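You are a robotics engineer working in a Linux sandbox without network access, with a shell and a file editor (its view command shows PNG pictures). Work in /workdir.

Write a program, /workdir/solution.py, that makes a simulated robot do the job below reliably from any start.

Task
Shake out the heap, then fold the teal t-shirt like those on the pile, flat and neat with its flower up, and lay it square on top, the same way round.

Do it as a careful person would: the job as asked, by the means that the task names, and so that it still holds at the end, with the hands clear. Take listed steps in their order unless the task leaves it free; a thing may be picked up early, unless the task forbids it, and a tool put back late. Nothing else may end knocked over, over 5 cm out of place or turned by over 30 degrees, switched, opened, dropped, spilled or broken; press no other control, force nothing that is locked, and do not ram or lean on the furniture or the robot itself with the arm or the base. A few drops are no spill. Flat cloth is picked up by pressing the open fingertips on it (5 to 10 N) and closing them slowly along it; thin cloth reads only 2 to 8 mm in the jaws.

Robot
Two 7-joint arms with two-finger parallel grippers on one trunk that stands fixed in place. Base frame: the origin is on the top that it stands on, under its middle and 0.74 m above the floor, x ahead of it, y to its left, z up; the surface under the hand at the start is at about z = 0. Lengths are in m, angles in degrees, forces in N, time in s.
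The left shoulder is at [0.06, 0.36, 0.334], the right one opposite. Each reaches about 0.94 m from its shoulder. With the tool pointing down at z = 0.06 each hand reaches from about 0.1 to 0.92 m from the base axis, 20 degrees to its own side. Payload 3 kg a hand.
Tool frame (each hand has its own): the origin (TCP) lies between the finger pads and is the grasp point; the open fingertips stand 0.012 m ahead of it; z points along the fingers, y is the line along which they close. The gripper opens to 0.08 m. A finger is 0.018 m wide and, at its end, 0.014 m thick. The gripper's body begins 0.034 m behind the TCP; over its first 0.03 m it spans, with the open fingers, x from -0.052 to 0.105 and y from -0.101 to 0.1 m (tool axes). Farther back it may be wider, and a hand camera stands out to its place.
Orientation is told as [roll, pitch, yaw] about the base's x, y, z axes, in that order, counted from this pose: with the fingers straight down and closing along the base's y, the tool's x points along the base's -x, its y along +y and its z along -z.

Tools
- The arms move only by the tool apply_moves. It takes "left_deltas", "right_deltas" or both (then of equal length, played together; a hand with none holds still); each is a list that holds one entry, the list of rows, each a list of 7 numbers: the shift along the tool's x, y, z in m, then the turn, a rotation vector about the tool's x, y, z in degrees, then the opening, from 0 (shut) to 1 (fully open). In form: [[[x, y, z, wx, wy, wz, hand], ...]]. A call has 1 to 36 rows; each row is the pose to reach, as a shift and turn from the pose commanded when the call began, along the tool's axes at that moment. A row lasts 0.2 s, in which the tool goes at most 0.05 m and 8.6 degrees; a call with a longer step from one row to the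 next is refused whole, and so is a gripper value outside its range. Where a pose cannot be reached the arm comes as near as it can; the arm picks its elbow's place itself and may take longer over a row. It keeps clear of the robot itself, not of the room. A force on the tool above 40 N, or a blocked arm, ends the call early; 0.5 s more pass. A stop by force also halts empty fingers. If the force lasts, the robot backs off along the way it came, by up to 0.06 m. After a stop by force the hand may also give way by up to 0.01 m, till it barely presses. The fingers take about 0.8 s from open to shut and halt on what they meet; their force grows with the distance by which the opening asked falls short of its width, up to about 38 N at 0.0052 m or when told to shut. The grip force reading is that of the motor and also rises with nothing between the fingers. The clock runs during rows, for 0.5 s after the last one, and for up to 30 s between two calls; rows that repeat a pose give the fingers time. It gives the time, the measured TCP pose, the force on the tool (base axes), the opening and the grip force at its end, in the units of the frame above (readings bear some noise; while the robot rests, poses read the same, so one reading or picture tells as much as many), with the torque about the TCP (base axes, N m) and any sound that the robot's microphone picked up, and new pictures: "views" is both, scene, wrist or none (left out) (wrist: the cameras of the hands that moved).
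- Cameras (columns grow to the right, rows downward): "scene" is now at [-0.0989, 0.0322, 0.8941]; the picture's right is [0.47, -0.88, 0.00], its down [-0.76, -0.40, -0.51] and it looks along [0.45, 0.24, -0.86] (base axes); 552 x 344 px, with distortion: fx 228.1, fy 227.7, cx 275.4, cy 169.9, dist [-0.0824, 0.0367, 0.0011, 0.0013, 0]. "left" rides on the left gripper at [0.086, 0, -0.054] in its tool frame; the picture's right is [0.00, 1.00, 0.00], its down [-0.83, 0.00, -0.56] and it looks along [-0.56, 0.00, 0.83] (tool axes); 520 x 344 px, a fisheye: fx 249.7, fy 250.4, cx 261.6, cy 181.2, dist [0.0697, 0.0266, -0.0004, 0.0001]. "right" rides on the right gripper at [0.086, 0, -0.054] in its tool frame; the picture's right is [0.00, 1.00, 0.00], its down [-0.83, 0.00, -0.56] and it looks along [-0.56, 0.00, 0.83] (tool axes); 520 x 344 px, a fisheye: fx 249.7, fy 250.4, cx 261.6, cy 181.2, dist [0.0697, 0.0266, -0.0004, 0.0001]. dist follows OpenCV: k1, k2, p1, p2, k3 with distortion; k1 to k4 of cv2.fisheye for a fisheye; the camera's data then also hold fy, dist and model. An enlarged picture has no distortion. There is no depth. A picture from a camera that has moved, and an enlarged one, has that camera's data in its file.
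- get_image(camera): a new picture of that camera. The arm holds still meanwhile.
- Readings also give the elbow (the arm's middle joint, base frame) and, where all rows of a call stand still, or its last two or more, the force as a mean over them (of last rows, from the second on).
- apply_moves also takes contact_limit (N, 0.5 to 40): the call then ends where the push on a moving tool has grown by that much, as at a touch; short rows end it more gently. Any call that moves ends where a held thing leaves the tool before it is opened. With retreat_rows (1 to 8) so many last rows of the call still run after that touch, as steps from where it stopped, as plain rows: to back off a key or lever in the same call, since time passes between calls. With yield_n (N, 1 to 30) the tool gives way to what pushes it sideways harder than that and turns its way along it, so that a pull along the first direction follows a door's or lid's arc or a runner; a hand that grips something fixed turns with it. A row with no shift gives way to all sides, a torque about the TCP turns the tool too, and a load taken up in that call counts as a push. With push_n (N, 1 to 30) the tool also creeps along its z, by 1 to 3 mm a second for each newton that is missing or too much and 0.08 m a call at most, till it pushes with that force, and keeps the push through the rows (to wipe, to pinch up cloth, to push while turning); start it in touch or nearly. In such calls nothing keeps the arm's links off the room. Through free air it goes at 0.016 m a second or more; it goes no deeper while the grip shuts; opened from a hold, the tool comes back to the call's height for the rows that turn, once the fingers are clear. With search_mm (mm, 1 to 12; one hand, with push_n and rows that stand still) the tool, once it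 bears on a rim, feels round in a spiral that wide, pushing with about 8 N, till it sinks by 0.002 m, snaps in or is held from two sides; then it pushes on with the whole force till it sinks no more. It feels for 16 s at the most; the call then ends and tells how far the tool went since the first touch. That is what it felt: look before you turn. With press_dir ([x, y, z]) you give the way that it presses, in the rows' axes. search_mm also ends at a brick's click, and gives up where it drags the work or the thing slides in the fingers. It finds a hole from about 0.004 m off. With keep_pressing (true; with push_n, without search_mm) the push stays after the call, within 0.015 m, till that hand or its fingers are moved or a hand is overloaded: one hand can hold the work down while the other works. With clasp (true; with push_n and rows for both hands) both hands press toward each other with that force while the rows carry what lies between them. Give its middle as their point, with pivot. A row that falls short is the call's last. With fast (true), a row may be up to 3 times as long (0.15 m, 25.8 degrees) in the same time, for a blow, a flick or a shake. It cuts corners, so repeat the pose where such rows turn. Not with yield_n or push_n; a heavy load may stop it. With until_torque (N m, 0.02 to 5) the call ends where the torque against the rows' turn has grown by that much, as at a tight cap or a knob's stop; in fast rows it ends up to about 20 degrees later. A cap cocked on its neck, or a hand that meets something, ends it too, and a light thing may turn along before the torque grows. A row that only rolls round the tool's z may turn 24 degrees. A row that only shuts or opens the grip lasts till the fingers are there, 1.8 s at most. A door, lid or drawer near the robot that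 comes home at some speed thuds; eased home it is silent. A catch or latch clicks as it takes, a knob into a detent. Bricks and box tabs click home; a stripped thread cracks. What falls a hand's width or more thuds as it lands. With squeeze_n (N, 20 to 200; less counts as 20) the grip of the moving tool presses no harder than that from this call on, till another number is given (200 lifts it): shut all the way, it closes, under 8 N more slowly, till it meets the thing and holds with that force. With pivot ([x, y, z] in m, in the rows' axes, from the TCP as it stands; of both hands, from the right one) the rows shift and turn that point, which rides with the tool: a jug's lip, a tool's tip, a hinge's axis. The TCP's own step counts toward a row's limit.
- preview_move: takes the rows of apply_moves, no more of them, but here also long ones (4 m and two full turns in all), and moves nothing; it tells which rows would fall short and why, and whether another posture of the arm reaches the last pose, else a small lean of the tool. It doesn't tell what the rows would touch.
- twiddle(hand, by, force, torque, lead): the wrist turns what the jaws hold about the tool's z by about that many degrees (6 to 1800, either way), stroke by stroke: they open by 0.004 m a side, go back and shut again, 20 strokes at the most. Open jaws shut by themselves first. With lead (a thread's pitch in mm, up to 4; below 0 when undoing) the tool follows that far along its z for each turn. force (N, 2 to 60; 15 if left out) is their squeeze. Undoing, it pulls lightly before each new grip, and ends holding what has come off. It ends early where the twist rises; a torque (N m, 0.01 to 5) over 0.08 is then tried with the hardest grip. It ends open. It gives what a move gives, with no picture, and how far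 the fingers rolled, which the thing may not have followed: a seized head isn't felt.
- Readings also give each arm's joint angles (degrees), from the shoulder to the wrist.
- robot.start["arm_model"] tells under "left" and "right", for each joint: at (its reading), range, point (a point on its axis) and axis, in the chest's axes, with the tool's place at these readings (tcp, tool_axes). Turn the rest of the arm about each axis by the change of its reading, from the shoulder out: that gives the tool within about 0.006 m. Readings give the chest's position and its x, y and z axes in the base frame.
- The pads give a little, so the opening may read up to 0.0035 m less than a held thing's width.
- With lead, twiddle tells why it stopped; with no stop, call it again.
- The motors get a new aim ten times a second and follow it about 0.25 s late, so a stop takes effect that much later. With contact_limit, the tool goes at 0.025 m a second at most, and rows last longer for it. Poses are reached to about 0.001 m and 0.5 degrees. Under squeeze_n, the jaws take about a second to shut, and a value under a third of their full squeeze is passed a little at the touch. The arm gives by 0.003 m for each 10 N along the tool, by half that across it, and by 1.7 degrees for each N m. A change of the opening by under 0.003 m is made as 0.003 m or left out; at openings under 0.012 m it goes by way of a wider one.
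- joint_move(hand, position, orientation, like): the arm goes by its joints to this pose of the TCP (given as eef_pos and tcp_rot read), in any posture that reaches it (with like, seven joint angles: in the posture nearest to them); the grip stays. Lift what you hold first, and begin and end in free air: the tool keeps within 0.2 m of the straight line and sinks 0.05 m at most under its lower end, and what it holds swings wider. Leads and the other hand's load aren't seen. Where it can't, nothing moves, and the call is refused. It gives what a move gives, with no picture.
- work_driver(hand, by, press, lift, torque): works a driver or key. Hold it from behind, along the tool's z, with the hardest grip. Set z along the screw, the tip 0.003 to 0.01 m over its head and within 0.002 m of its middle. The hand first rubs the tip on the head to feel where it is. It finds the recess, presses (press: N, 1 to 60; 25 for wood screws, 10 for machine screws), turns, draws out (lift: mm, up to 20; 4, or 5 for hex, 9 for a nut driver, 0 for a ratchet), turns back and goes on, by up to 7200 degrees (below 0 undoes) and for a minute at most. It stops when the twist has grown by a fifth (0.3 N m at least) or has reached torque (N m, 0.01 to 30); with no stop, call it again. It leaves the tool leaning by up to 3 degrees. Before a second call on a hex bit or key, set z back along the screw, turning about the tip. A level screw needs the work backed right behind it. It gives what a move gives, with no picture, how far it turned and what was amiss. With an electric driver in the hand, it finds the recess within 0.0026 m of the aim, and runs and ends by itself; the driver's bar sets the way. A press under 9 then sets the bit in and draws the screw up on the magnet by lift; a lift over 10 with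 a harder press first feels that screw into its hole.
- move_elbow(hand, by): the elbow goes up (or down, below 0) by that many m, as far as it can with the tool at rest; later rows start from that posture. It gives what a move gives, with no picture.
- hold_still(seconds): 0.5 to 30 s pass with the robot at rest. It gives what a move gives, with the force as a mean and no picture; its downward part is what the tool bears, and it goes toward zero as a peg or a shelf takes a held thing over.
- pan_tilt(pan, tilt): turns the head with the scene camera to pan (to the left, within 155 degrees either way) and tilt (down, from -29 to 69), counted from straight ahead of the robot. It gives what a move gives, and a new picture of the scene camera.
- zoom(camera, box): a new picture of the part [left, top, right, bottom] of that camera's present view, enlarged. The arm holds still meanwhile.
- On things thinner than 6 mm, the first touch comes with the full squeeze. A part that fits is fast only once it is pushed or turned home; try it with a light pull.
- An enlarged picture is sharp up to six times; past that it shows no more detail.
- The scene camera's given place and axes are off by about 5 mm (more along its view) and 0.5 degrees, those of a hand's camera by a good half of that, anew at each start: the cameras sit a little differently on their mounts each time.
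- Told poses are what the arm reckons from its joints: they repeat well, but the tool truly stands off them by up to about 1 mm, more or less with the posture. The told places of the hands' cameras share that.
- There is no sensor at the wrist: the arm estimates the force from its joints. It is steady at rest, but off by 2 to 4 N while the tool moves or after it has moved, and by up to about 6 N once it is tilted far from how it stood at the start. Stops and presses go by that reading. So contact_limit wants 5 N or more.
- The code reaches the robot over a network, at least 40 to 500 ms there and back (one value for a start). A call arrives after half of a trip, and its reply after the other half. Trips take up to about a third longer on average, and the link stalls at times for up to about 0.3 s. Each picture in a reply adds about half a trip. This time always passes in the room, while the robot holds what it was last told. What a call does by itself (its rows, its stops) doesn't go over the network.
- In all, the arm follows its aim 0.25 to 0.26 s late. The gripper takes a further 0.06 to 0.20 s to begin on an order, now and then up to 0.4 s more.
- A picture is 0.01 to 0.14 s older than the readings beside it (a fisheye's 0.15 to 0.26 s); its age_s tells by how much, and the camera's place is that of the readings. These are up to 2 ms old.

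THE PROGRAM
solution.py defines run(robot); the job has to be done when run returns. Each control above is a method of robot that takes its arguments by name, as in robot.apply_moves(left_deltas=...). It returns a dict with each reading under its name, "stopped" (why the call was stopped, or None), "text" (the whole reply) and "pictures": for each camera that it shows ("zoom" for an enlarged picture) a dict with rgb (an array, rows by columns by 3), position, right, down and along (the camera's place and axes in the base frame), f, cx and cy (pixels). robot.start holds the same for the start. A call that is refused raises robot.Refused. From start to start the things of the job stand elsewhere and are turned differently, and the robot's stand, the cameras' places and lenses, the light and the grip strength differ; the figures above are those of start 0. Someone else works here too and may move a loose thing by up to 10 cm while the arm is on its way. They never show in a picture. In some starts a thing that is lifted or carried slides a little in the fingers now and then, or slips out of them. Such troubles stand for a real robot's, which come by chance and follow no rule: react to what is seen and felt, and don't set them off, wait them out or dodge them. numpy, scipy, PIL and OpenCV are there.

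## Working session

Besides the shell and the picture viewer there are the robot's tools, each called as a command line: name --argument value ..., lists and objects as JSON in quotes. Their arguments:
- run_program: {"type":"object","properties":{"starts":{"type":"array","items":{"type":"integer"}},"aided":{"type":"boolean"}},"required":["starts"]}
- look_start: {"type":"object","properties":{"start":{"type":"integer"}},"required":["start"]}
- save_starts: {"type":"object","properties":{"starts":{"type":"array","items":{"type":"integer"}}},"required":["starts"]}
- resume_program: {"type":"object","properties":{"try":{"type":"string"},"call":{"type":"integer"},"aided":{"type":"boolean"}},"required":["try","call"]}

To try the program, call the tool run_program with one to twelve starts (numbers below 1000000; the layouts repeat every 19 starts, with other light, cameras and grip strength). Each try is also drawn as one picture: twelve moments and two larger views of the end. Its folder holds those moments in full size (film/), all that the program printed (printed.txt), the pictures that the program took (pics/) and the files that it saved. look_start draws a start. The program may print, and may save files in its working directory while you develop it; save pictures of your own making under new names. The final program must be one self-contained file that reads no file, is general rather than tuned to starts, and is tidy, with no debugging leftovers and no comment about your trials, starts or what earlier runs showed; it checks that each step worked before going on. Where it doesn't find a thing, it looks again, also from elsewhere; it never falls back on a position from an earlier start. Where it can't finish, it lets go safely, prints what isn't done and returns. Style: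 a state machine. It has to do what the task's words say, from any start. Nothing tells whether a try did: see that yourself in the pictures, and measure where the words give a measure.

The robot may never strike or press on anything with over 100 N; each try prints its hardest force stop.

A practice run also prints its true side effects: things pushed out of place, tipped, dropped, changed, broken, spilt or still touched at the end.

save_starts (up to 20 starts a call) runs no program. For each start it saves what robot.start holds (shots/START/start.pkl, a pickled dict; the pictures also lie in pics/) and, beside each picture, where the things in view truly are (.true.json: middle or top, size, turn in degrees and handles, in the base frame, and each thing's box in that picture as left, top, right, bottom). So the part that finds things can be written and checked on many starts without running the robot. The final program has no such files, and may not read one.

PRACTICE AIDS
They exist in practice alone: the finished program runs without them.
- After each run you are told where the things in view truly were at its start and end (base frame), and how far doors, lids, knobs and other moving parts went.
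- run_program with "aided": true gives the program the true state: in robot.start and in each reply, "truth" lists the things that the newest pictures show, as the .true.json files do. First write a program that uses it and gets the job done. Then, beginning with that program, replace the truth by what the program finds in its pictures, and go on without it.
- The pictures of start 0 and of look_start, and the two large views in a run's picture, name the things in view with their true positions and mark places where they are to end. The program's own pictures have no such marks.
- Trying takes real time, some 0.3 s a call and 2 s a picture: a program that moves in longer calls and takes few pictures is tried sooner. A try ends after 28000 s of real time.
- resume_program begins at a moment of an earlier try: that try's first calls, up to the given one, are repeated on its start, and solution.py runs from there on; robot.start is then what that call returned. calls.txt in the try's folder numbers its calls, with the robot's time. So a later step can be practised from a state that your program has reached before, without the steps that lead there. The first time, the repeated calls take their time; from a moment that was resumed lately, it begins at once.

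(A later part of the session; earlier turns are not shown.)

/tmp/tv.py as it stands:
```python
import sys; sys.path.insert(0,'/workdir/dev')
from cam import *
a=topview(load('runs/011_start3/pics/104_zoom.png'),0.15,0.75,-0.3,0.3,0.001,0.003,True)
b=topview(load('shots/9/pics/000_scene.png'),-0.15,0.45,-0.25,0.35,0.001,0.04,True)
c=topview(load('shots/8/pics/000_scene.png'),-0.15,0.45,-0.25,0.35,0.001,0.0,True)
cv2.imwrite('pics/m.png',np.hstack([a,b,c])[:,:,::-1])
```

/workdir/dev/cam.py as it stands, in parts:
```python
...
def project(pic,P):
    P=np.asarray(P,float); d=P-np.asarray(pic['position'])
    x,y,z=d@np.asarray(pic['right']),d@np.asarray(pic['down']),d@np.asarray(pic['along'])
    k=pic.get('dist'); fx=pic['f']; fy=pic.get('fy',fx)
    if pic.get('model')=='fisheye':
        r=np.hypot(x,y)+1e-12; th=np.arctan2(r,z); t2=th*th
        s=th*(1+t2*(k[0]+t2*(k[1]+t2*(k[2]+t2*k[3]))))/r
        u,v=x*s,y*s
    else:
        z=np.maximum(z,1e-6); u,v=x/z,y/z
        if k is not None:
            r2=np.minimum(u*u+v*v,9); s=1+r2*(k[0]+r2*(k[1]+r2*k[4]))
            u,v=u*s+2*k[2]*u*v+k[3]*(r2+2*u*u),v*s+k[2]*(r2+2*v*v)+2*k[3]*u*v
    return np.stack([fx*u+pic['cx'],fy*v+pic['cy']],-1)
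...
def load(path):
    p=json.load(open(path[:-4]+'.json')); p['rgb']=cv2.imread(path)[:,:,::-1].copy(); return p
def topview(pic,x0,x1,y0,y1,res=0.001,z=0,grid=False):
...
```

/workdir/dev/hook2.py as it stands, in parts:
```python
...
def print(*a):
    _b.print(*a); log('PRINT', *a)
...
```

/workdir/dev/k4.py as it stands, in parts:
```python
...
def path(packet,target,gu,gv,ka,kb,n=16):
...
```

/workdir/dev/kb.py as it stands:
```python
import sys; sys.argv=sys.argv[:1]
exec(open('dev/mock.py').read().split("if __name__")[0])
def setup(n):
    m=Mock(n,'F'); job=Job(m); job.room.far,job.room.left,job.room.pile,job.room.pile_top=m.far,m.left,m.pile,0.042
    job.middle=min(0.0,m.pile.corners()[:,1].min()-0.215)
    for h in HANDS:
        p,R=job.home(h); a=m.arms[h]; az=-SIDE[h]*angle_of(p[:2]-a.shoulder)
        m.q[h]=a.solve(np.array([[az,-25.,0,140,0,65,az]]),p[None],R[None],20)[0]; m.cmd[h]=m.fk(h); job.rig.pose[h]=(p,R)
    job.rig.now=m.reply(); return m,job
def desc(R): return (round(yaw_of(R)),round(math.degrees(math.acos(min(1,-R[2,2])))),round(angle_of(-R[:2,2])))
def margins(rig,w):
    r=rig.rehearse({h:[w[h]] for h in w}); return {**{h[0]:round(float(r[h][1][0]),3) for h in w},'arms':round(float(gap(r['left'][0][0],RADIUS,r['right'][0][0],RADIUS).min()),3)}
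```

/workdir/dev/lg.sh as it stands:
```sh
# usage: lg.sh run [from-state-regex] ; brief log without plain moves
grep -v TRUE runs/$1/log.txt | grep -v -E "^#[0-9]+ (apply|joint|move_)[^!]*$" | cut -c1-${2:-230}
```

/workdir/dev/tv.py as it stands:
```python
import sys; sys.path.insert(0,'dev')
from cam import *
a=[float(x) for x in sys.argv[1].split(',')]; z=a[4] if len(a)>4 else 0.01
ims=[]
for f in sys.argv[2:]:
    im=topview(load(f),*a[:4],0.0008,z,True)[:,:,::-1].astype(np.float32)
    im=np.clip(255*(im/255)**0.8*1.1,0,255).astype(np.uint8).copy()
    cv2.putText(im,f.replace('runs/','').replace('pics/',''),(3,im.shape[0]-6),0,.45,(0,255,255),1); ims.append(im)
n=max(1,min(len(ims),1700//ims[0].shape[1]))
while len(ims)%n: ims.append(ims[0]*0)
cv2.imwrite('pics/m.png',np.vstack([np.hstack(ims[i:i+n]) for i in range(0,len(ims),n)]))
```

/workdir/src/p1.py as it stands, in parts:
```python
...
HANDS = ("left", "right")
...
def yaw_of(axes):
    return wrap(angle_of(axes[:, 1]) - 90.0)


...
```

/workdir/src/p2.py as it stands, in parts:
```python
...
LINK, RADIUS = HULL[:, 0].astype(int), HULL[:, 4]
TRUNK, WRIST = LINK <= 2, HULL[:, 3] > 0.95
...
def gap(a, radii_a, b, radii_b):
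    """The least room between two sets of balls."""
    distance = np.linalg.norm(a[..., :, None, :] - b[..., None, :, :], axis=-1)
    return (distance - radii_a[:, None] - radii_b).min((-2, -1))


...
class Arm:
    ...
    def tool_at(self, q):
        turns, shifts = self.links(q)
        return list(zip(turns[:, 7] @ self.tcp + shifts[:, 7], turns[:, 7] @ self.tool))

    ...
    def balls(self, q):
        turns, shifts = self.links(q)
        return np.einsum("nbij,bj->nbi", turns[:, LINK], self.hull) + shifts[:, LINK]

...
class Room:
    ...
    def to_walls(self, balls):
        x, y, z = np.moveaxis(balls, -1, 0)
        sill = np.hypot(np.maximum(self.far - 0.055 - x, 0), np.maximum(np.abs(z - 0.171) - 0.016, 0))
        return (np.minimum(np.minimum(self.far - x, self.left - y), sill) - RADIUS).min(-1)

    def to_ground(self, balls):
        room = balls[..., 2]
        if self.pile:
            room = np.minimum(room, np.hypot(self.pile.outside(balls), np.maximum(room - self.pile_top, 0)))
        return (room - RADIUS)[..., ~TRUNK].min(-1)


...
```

View /workdir/pics/m.png

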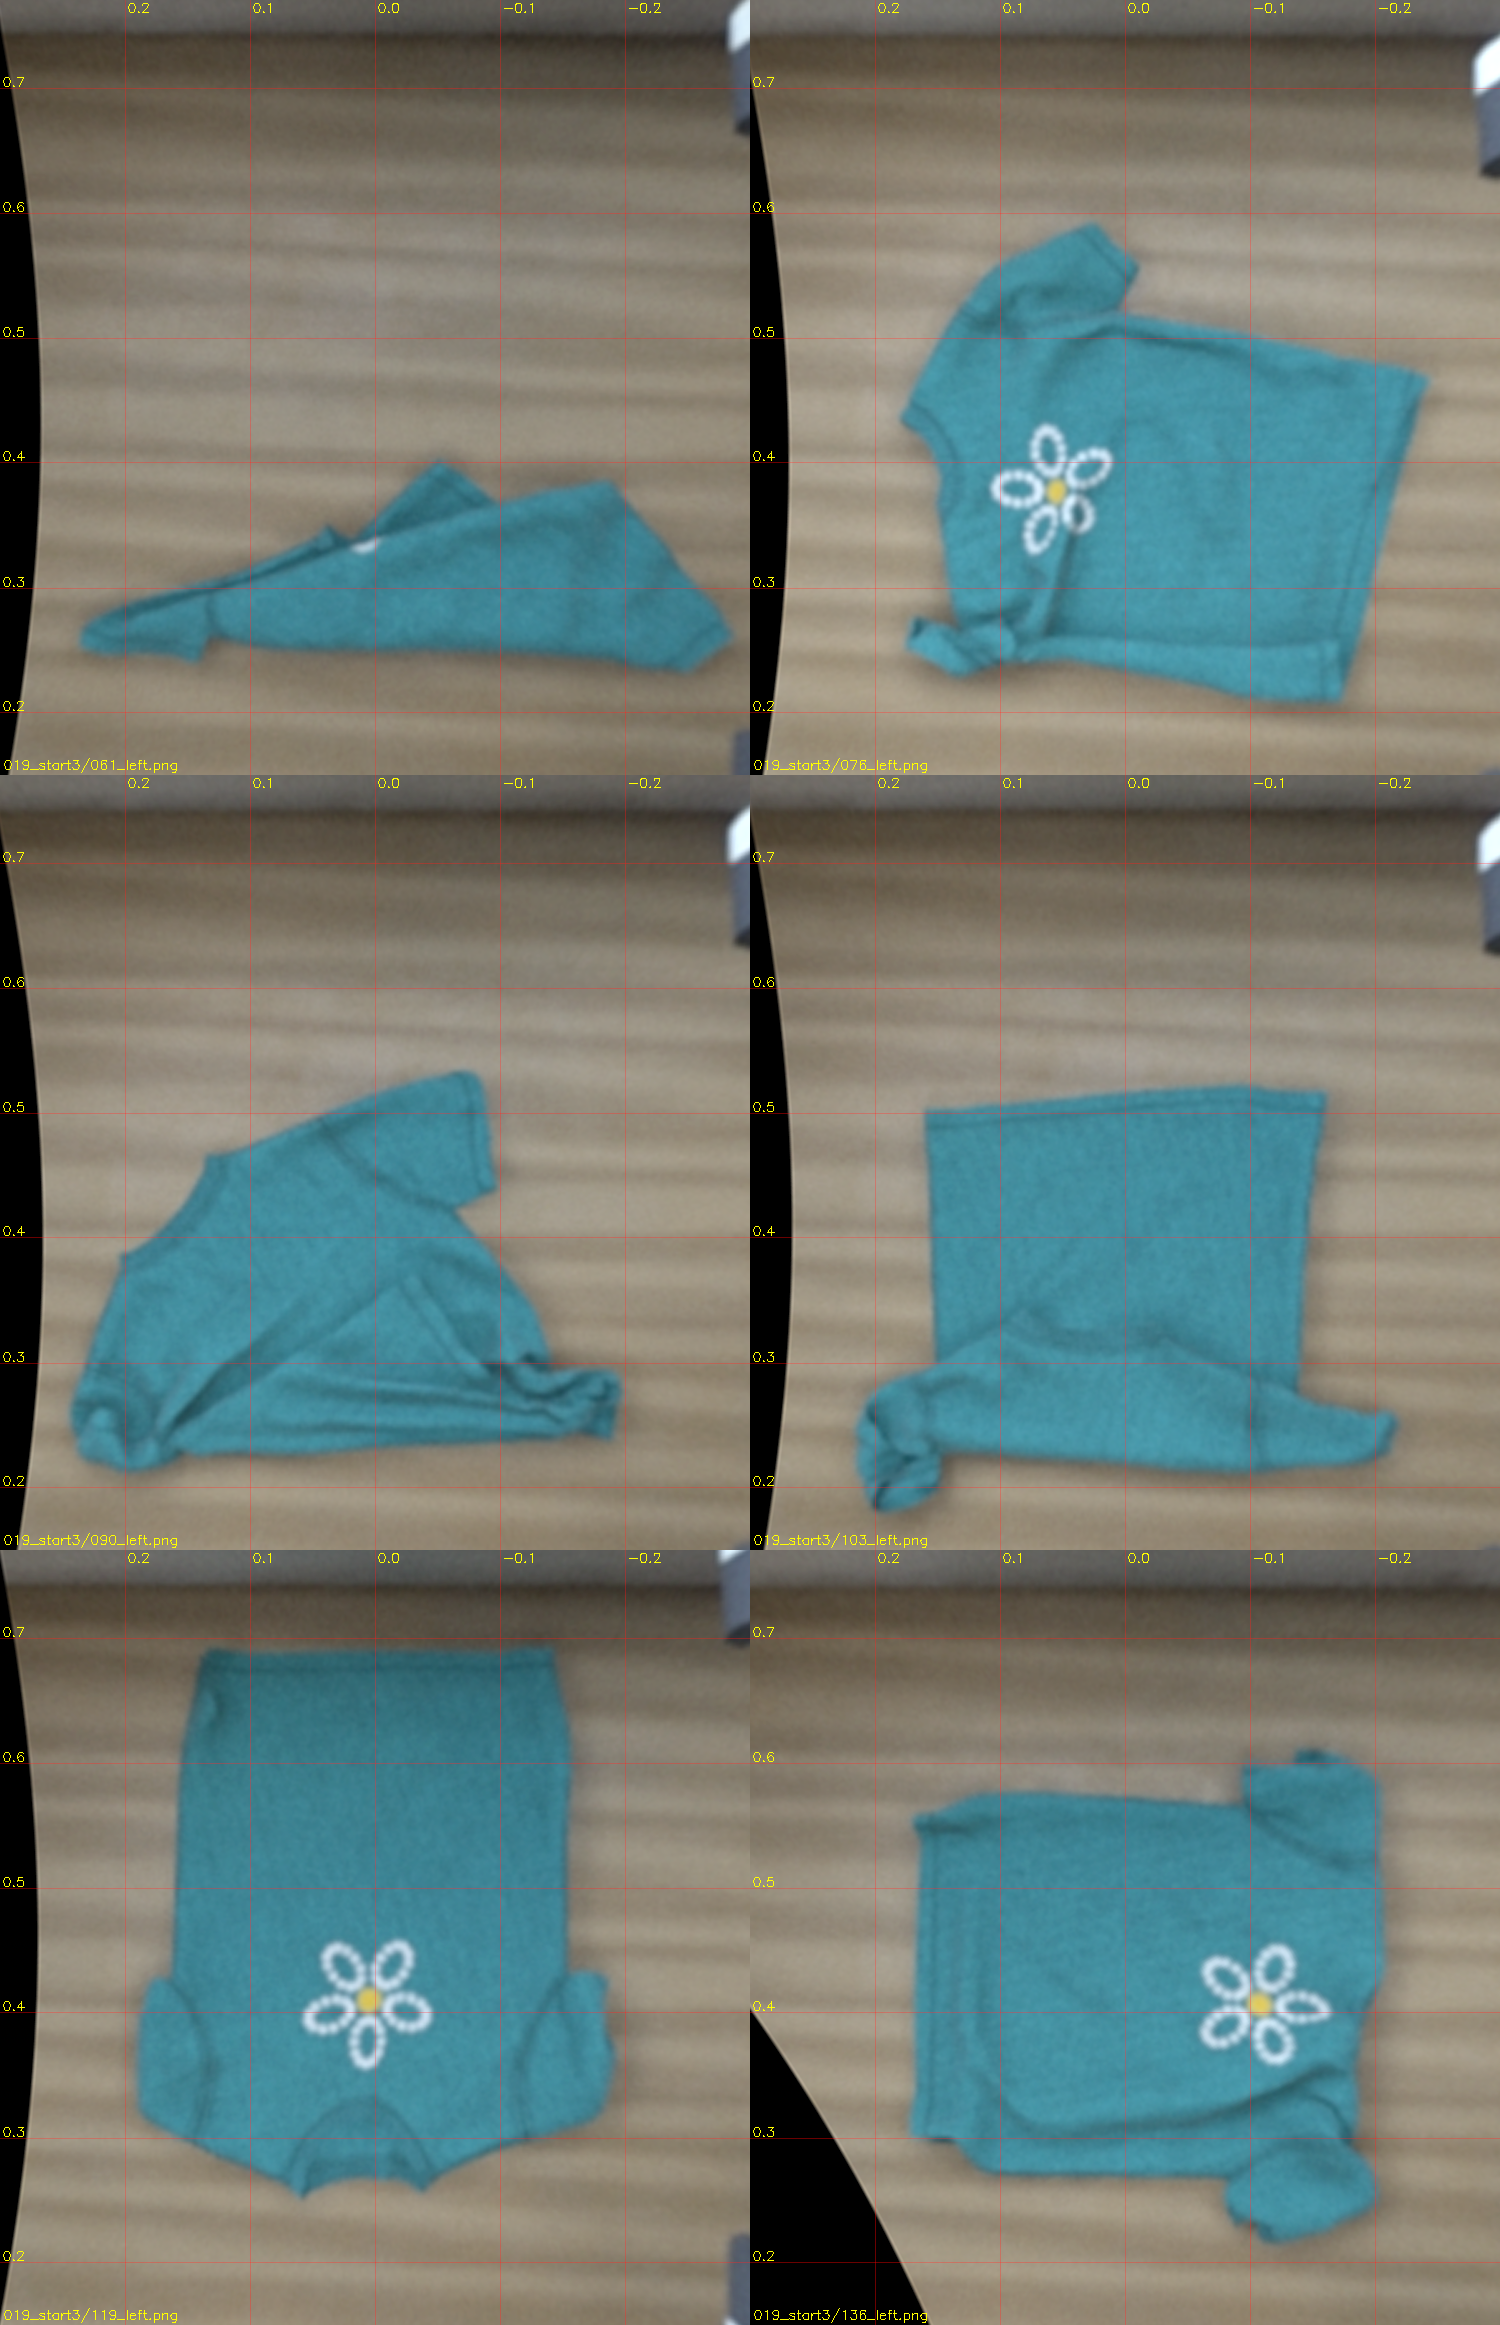

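```bash
cd /workdir; cat > dev/hull.py <<'EOF'
import sys; args=sys.argv[1:]
exec(open('dev/kb.py').read())
m,job=setup(int(args[0])); qs={'left':np.array([[float(x) for x in args[1].split()]]),'right':np.array([[float(x) for x in args[2].split()]])}
b={h:m.arms[h].balls(qs[h])[0] for h in HANDS}
for h in HANDS:
    i=np.argmin(np.where(TRUNK,9,b[h][:,2]-RADIUS)); print(h,'gnd',round(float(m.room.to_ground(b[h])),3),'lowest',i,b[h][i].round(3),'wall',round(float(m.room.to_walls(b[h])),3),'own',round(float(gap(b[h][WRIST],RADIUS[WRIST],b[h][TRUNK],RADIUS[TRUNK])),3),'elbow',b[h][8].round(2))
d=np.linalg.norm(b['left'][:,None]-b['right'],axis=-1)-RADIUS[:,None]-RADIUS; print('arms',d.min().round(3),np.unravel_index(d.argmin(),d.shape))
EOF
python3 dev/hull.py 3 "28 44 -8 107 -84 16 80" "82 77 -64 111 126 55 -23"; for r in 8 1 6; do echo == $r; sh dev/lg.sh 019_start$r | grep -v "as_folded \[None" | sed -n '/STATE grab/,$p' | cut -c1-200; done; grep -v TRUE runs/019_start6/log.txt | tail -7 | cut -c1-200
```

```text
left gnd 0.004 lowest 24 [0.562 0.145 0.029] wall 0.04 own 0.293 elbow [0.29 0.19 0.5 ]
right gnd 0.003 lowest 21 [ 0.616 -0.196  0.034] wall 0.022 own 0.366 elbow [ 0.15 -0.04  0.32]
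arms 0.055 (np.int64(17), np.int64(14))
== 8
STATE grab after call 13 wall 21
STATE hang after call 21 wall 74
STATE take_lowest after call 24 wall 140
   lowest_tip [0.441, 0.025, 0.458]
STATE pass_over after call 30 wall 213
STATE take_lowest after call 33 wall 292
   lowest_tip [0.322, -0.078, 0.356]
STATE spread_by_corners after call 39 wall 355
   let_go {'left': [[0.25, 0.237, 0.025], 80.255, [-0.52, 0.105, -0.848]], 'right': [[0.25, -0.237, 0.025], -80.267, [-0.521, -0.106, -0.847]]}
STATE examine after call 45 wall 438
   as_body ['Frame([0.503, -0.024] 166deg 0.293x0.312)', 'flower', 0.0, 'area', 0.097]
STATE spread_by_hem after call 51 wall 452
   as_body ['Frame([0.503, -0.024] 166deg 0.293x0.312)', 'flower', 0.0, 'area', 0.097]
   pinch {'left': [[0.51, 0.102, 0.012], -11.34, [0.0, 0.0, -1.0]], 'right': [[0.46, -0.146, 0.012], -11.34, [0.0, 0.0, -1.0]]}
STATE lay_face_down after call 56 wall 543
   let_go {'left': [[0.57, 0.127, 0.025], 2.824, [0.451, 0.2, -0.87]], 'right': [[0.57, -0.127, 0.025], 5.956, [0.441, 0.392, -0.808]]}
STATE check_flat after call 61 wall 597
   as_body ['Frame([0.594, 0.004] -179deg 0.428x0.310)', 'flower', 0.0, 'area', 0.133]
STATE fold_side after call 64 wall 605
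   pinch {'left': [[0.267, -0.178, 0.013], -13.182, [0.169, -0.04, -0.985]], 'right': [[0.561, -0.122, 0.014], -1.182, [0.342, -0.007, -0.94]]}
   let_go {'left': [[0.271, -0.003, 0.025], -13.182, [0.169, -0.04, -0.985]], 'right': [[0.562, -0.061, 0.025], -1.182, [0.342, -0.007, -0.94]]}
STATE fold_side after call 74 wall 714
   pinch {'left': [[0.566, 0.138, 0.014], 10.818, [0.336, 0.064, -0.94]], 'right': [[0.275, 0.18, 0.014], 178.818, [0.342, -0.007, -0.94]]}
   let_go {'left': [[0.565, 0.064, 0.025], 10.818, [0.336, 0.064, -0.94]], 'right': [[0.272, 0.046, 0.025], 178.818, [0.342, -0.007, -0.94]]}
PRINT fold_side: a side fold is not straight
PRINT The shirt lies folded on the pile.
== 1
STATE grab after call 14 wall 26
STATE hang after call 22 wall 66
STATE take_lowest after call 25 wall 129
   lowest_tip [0.457, 0.048, 0.452]
STATE pass_over after call 31 wall 188
STATE take_lowest after call 34 wall 252
   lowest_tip [0.503, -0.056, 0.357]
STATE spread_by_corners after call 40 wall 298
   let_go {'left': [[0.29, 0.236, 0.025], 81.261, [-0.491, 0.156, -0.857]], 'right': [[0.29, -0.236, 0.025], -79.121, [-0.439, -0.016, -0.898]]}
STATE examine after call 46 wall 369
   as_body [None, 'flower', 29.711, 'area', 0.101]
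STATE spread_by_sleeves after call 49 wall 376
   pinch {'left': [[0.516, 0.089, 0.012], 0.0, [0.0, 0.0, -1.0]], 'right': [[0.294, -0.247, 0.015], 0.0, [-0.5, 0.0, -0.866]]}
   let_go {'left': [[0.26, 0.205, 0.025], -5.06, [-0.422, 0.358, -0.833]], 'right': [[0.26, -0.205, 0.025], 3.24, [-0.482, -0.22, -0.848]]}
STATE examine after call 57 wall 491
   as_body ['Frame([0.546, 0.046] -174deg 0.338x0.310)', 'flower', 0.0, 'area', 0.105]
STATE spread_by_hem after call 60 wall 499
   as_body ['Frame([0.546, 0.046] -174deg 0.338x0.310)', 'flower', 0.0, 'area', 0.105]
   pinch {'left': [[0.52, 0.172, 0.012], 3.052, [0.0, 0.0, -1.0]], 'right': [[0.534, -0.083, 0.012], 3.052, [0.0, 0.0, -1.0]]}
STATE lay_face_down after call 65 wall 580
   let_go {'left': [[0.67, 0.128, 0.025], -5.533, [0.41, -0.394, -0.823]], 'right': [[0.67, -0.128, 0.025], -2.622, [0.419, -0.201, -0.885]]}
STATE check_flat after call 71 wall 641
   as_body ['Frame([0.701, -0.004] -179deg 0.436x0.312)', 'flower', 0.0, 'area', 0.133]
STATE fold_side after call 74 wall 649
   pinch {'left': [[0.373, -0.178, 0.014], 1.228, [0.342, 0.007, -0.94]], 'right': [[0.674, -0.135, 0.014], 1.228, [0.342, 0.007, -0.94]]}
   let_go {'left': [[0.37, -0.047, 0.025], 1.228, [0.342, 0.007, -0.94]], 'right': [[0.672, -0.067, 0.025], 1.228, [0.342, 0.007, -0.94]]}
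PRINT fold_side: a side fold is not straight
PRINT The shirt lies folded on the pile.
== 6
STATE grab after call 13 wall 26
STATE hang after call 22 wall 74
STATE take_lowest after call 25 wall 141
   lowest_tip [0.433, -0.241, 0.445]
STATE pass_over after call 31 wall 200
STATE take_lowest after call 34 wall 270
   lowest_tip [0.483, -0.123, 0.337]
STATE spread_by_corners after call 40 wall 311
#43 apply n=13 t=76.6 w=368 | l 0.317 0.101 0.045 F 0.2 -0.2 0.5 w 0.0025 q 29 14 14 154 59 24 66 | r 0.312 -0.392 0.041 F 3.0 0.8 0.9 w 0.0023 q -10 10 1 160 9 40 62 !! stopped in row 13 (left hand):
PRINT spread_by_corners: a move was stopped (stopped in row 13 (left hand): the force on the tool passed its limit at 40 N (the readings are from after the stop); the commanded pose is now the measure
PRINT The shirt lies folded on the pile.
#40 apply n=1 t=68.9 w=311 | l 0.482 -0.126 0.338 F -1.9 0.6 0.8 w 0.0025 q 29 22 2 119 112 91 37
STATE spread_by_corners after call 40 wall 311
#41 apply n=7 t=71.1 w=326 | l 0.500 0.061 0.450 F -0.5 -0.3 1.7 w 0.0025 q 24 -12 -2 121 42 67 87 | r 0.500 -0.352 0.449 F 1.2 0.0 1.2 w 0.0023 q -10 -14 -4 120 35 93 61
#42 apply n=6 t=73.5 w=345 | l 0.580 0.101 0.300 F 0.0 -1.0 1.1 w 0.0025 q 23 8 -1 114 21 60 91 | r 0.580 -0.392 0.301 F 2.1 3.2 0.7 w 0.0023 q -9 -3 3 127 10 56 68
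#43 apply n=13 t=76.6 w=368 | l 0.317 0.101 0.045 F 0.2 -0.2 0.5 w 0.0025 q 29 14 14 154 59 24 66 | r 0.312 -0.392 0.041 F 3.0 0.8 0.9 w 0.0023 q -10 10 1 160 9 40 62 !! stopped in row 13 (left hand):
PRINT spread_by_corners: a move was stopped (stopped in row 13 (left hand): the force on the tool passed its limit at 40 N (the readings are from after the stop); the commanded pose is now the measure
PRINT The shirt lies folded on the pile.
```

```bash
cd /workdir; cat > dev/tops.py <<'EOF'
import glob,json,subprocess,sys,re,numpy as np
sys.path.insert(0,'dev')
from cam import *
import cv2
# tops.py [-n last] runs... : top views of the overhead pictures of the shirt, one row a run
args=sys.argv[1:]; last=8; res=0.002
if args[0].startswith('-'): last=int(args[0][1:]); args=args[1:]; res=0.002*last/8*1.0
rows=[]
for r in args:
    fs=[]
    for f in sorted(glob.glob(f'runs/{r}/pics/*_left.png')+glob.glob(f'runs/{r}/pics/*_right.png')):
        j=json.load(open(f[:-3]+'json')); j=j.get('camera',j)
        p=load(f)
        if p['along'][2]<-0.75 and p['position'][2]>0.33 and int(f.split('/')[-1][:3])>40: fs.append((f,p))
    ims=[]
    for f,p in fs[-last:]:
        c=np.array(p['position'])-np.array(p['along'])*p['position'][2]/p['along'][2]
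        y=float(np.round(p['position'][1],1))
        im=topview(p,0.12,0.76,y-0.3,y+0.3,0.6/(1800//last),0.01,True)[:,:,::-1].astype(np.float32)
        im=np.clip(255*(im/255)**0.8*1.1,0,255).astype(np.uint8).copy()
        cv2.putText(im,f.replace('runs/','').replace('pics/','').replace('_start',':')[:-4],(3,im.shape[0]-6),0,.4,(0,255,255),1); ims.append(im)
    if ims:
        h,w=ims[0].shape[:2]; ims=[cv2.resize(i,(w,h)) for i in ims]
        rows.append(np.hstack(ims+[ims[0]*0]*(last-len(ims))))
rows=[cv2.resize(r,rows[0].shape[1::-1]) for r in rows]
cv2.imwrite('pics/m.png',np.vstack(rows))
EOF
python3 dev/tops.py -5 019_start8 019_start1
```

```text
(no output)
```

View /workdir/pics/m.png

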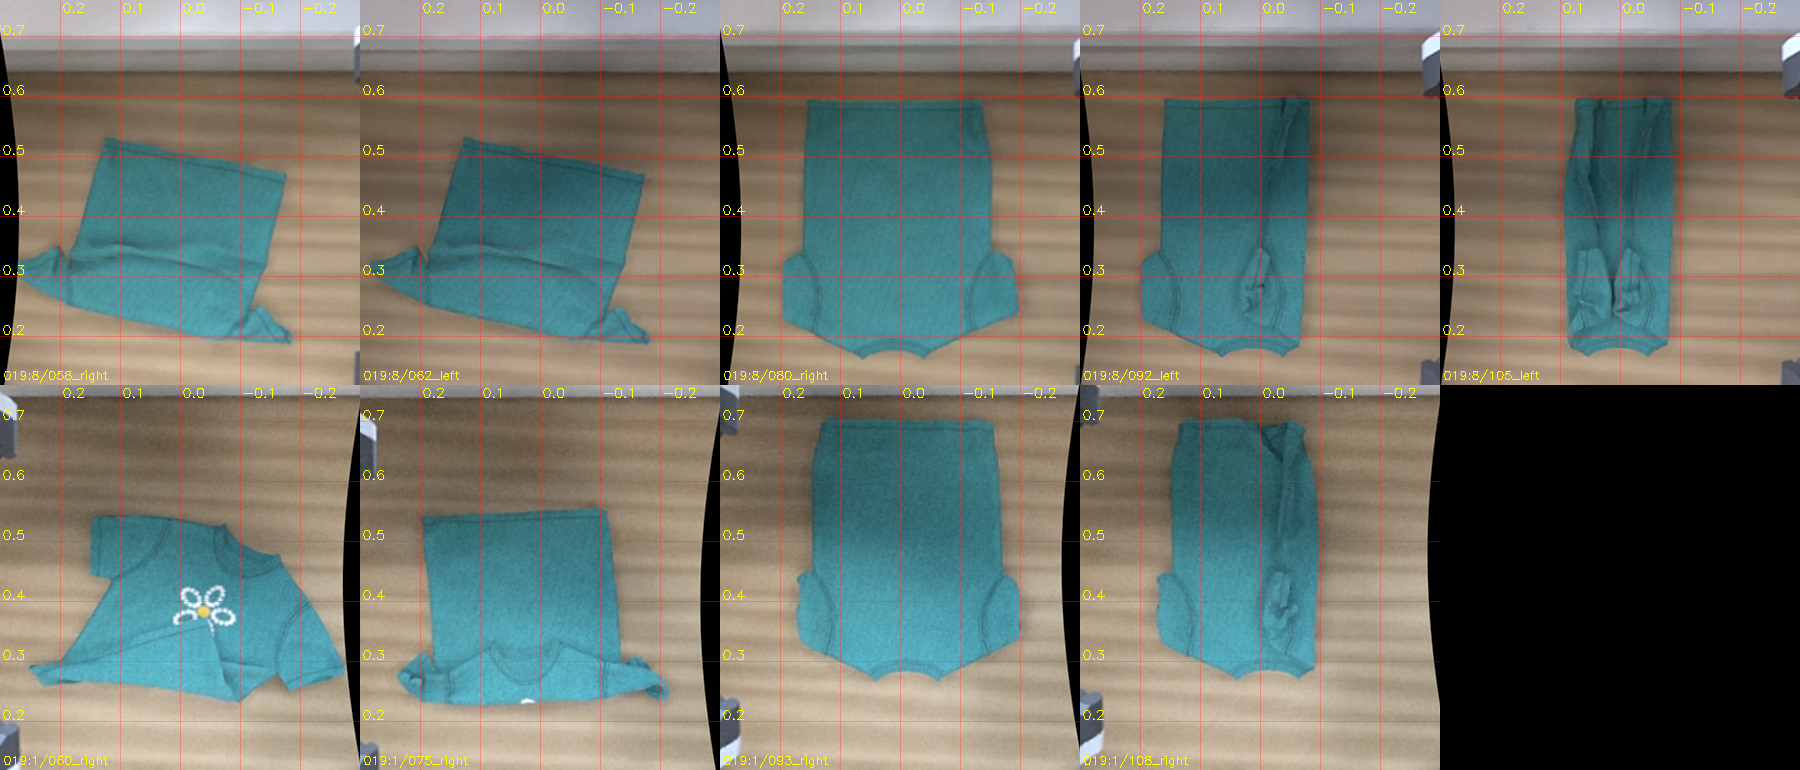

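```bash
cd /workdir; cat >> dev/hull.py <<'EOF'
for h in HANDS:
    p,R=m.arms[h].tool_at(qs[h])[0]; print(h,p.round(3),R[:,2].round(2),'yaw',round(yaw_of(R)),'corner z',[round(float((p+R@[x,y,-0.034])[2]),3) for x,y in ((0,.1),(0,-.1),(.03,.1),(-.03,.1),(.03,-.1),(-.03,-.1),(.105,0),(-.052,0))])
EOF
python3 dev/hull.py 3 "28 44 -8 107 -84 16 80" "82 77 -64 111 126 55 -23"; grep -h "^#" runs/019_start*/log.txt | grep -v TRUE | grep -E " 0\.02[0-9] F" | cut -c1-190 | head -20; grep TRUE runs/019_start8/log.txt | tail -3; python3 dev/tv.py 0.13,0.63,-0.22,0.22 runs/019_start8/pics/080_right.png runs/019_start8/pics/092_left.png runs/019_start8/pics/105_left.png; cp pics/m.png pics/a.png; python3 dev/tv.py 0.23,0.73,-0.22,0.22 runs/019_start1/pics/093_right.png runs/019_start1/pics/108_right.png runs/019_start1/pics/108_right.png; python3 -c "
import cv2,numpy as np
cv2.imwrite('pics/m.png',np.vstack([cv2.imread('pics/a.png'),cv2.imread('pics/m.png')]))"
```

```text
left gnd 0.004 lowest 24 [0.562 0.145 0.029] wall 0.04 own 0.293 elbow [0.29 0.19 0.5 ]
right gnd 0.003 lowest 21 [ 0.616 -0.196  0.034] wall 0.022 own 0.366 elbow [ 0.15 -0.04  0.32]
arms 0.055 (np.int64(17), np.int64(14))
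left [0.663 0.117 0.016] [ 0.55  0.16 -0.82] yaw -18 corner z [0.081, 0.008, 0.068, 0.094, -0.005, 0.021, -0.002, 0.067]
right [ 0.664 -0.11   0.019] [ 0.4   0.39 -0.83] yaw -20 corner z [0.099, -0.005, 0.092, 0.105, -0.012, 0.001, 0.024, 0.058]
#43 apply n=13 t=76.7 w=349 | l 0.290 0.236 0.025 F 0.5 -1.8 -0.7 w 0.0036 q 8 16 16 158 -1 38 105 | r 0.290 -0.237 0.025 F 0.9 -3.3 -0.6 w 0.0027 q 2 14 20 162 9 30 94
#44 apply n=1 t=78.0 w=358 | l 0.287 0.237 0.028 F -9.1 -2.2 10.5 w 0.0372 q 8 15 16 158 -0 38 105 | r 0.291 -0.237 0.028 F -0.9 -3.1 13.2 w 0.0386 q 2 13 20 162 9 30 94
#51 apply n=3 t=93.0 w=385 | l 0.517 0.089 0.021 F 0.4 0.5 -0.8 w 0.0397 q 26 32 4 129 -6 20 35 | r 0.299 -0.247 0.022 F 0.9 -1.0 -0.2 w 0.0397 q 13 15 8 159 14 35 7
#54 apply n=15 t=105.4 w=463 | l 0.260 0.205 0.024 F 2.3 -5.2 1.0 w 0.0036 q 26 16 11 157 -7 41 44 | r 0.258 -0.205 0.023 F 1.8 1.2 0.5 w 0.0029 q 19 16 14 159 2 37 32
#55 apply n=1 t=106.7 w=476 | l 0.260 0.207 0.028 F 0.4 1.7 15.5 w 0.0380 q 25 15 11 158 -6 41 43 | r 0.259 -0.205 0.025 F 1.3 -3.4 5.7 w 0.0393 q 19 15 14 159 2 38 32
#67 apply n=18 t=142.8 w=621 | l 0.669 0.127 0.021 F -0.1 -1.9 -0.8 w 0.0036 q 27 44 -2 105 103 12 -74 | r 0.670 -0.129 0.022 F 0.7 1.7 2.9 w 0.0034 q 27 43 -7 108 -58 18 76
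#68 apply n=1 t=144.1 w=629 | l 0.668 0.122 0.026 F -2.5 -10.6 11.2 w 0.0380 q 27 44 -2 106 102 12 -73 | r 0.671 -0.131 0.023 F 1.5 -1.9 6.8 w 0.0399 q 27 43 -7 108 -58 19 76
#76 apply n=3 t=160.4 w=661 | l 0.369 -0.178 0.022 F -0.1 0.3 -0.2 w 0.0355 q 38 44 24 110 -66 36 113 | r 0.669 -0.136 0.018 F -0.9 -1.6 2.6 w 0.0349 q 27 43 -8 114 -18 5 38
#78 apply n=7 t=165.7 w=700 | l 0.371 -0.046 0.023 F -0.1 0.0 4.7 w 0.0044 q 47 30 2 131 -72 17 119 | r 0.671 -0.066 0.022 F 0.4 -3.1 5.1 w 0.0034 q 33 46 -9 107 -16 10 42
#79 apply n=1 t=167.9 w=718 | l 0.371 -0.046 0.023 F -0.9 1.0 -0.4 w 0.0283 q 47 30 3 131 -71 18 119 | r 0.671 -0.067 0.022 F 0.1 -2.9 3.6 w 0.0281 q 33 46 -9 107 -16 10 42
#45 apply n=13 t=78.7 w=393 | l 0.290 0.248 0.025 F 1.5 -4.0 1.8 w 0.0025 q -5 14 24 162 5 31 95 | r 0.290 -0.248 0.025 F -3.5 4.0 4.0 w 0.0040 q 2 16 19 158 -4 39 106
#46 apply n=1 t=79.9 w=403 | l 0.291 0.249 0.027 F 0.9 -1.5 8.4 w 0.0389 q -5 14 24 162 5 31 95 | r 0.291 -0.249 0.030 F -8.5 -1.2 20.4 w 0.0374 q 2 15 20 158 -3 39 105
#53 apply n=3 t=92.7 w=424 | l 0.271 0.207 0.023 F 0.1 -1.9 1.6 w 0.0396 q 14 15 15 160 20 33 10 | r 0.377 -0.055 0.020 F 0.9 -0.2 1.1 w 0.0400 q 29 24 11 145 -22 12 61
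#56 apply n=15 t=113.7 w=565 | l 0.261 0.167 0.024 F 2.1 -4.3 4.6 w 0.0036 q 20 15 19 159 2 32 37 | r 0.260 -0.167 0.023 F 0.5 4.3 0.3 w 0.0040 q 20 15 19 159 3 32 36
#57 apply n=1 t=115.4 w=577 | l 0.261 0.167 0.025 F 1.3 0.3 4.3 w 0.0392 q 20 15 19 159 3 32 36 | r 0.260 -0.168 0.023 F -2.7 1.0 0.8 w 0.0400 q 20 15 18 159 2 32 37
#64 apply n=3 t=127.7 w=602 | l 0.569 0.027 0.018 F 0.4 -0.4 2.2 w 0.0396 q 23 40 10 112 -13 29 42 | r 0.272 -0.166 0.021 F -2.6 1.0 2.2 w 0.0400 q 20 17 15 156 23 34 13
#67 apply n=15 t=143.9 w=717 | l 0.260 0.202 0.024 F 2.2 -6.1 2.3 w 0.0050 q 20 16 16 157 -10 41 46 | r 0.262 -0.202 0.025 F -3.3 8.4 4.2 w 0.0036 q 19 15 15 159 2 38 32
#68 apply n=1 t=146.1 w=736 | l 0.262 0.201 0.027 F 1.1 1.1 9.8 w 0.0392 q 19 16 17 157 -9 41 45 | r 0.263 -0.201 0.026 F -3.1 0.7 -1.2 w 0.0396 q 19 15 15 159 2 37 32
#75 apply n=3 t=158.6 w=765 | l 0.267 0.217 0.020 F 1.5 -0.6 2.1 w 0.0400 q 19 19 7 155 20 45 7 | r 0.512 -0.066 0.016 F -0.2 -0.1 1.7 w 0.0396 q 24 33 8 126 -13 21 42
#78 apply n=15 t=179.8 w=907 | l 0.260 0.203 0.024 F 2.0 -7.3 3.9 w 0.0040 q 22 16 15 157 -10 41 46 | r 0.261 -0.203 0.025 F -1.2 7.9 0.4 w 0.0043 q 20 15 14 158 2 38 32
#73 TRUE {"corners":[[0.182,-0.066,0.008],[0.602,-0.082,0.01],[0.597,0.163,0.002],[0.227,0.195,0.012]],"top_z":0.034,"own_corners":[[0.597,0.163,0.002],[0.591,-0.067,0.022],[0.263,0.009,0.017],[0.272,0.165,0.001]],"lies_open":0.71,"neck":[0.176,0.012,0.002]}
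#83 TRUE {"corners":[[0.181,0.083,0.01],[0.182,-0.074,0.005],[0.603,-0.085,0.009],[0.593,0.078,0.005]],"top_z":0.033,"own_corners":[[0.594,0.075,0.01],[0.592,-0.071,0.021],[0.26,-0.017,0.019],[0.264,0.07,0.021]],"lies_open":0.5,"neck":[0.178,0.004,0.003]}
#85 TRUE {"corners":[[0.181,0.083,0.01],[0.182,-0.074,0.005],[0.603,-0.085,0.009],[0.593,0.078,0.005]],"top_z":0.033,"own_corners":[[0.594,0.075,0.01],[0.592,-0.071,0.021],[0.26,-0.017,0.019],[0.264,0.07,0.021]],"lies_open":0.5,"neck":[0.178,0.004,0.003]}
```

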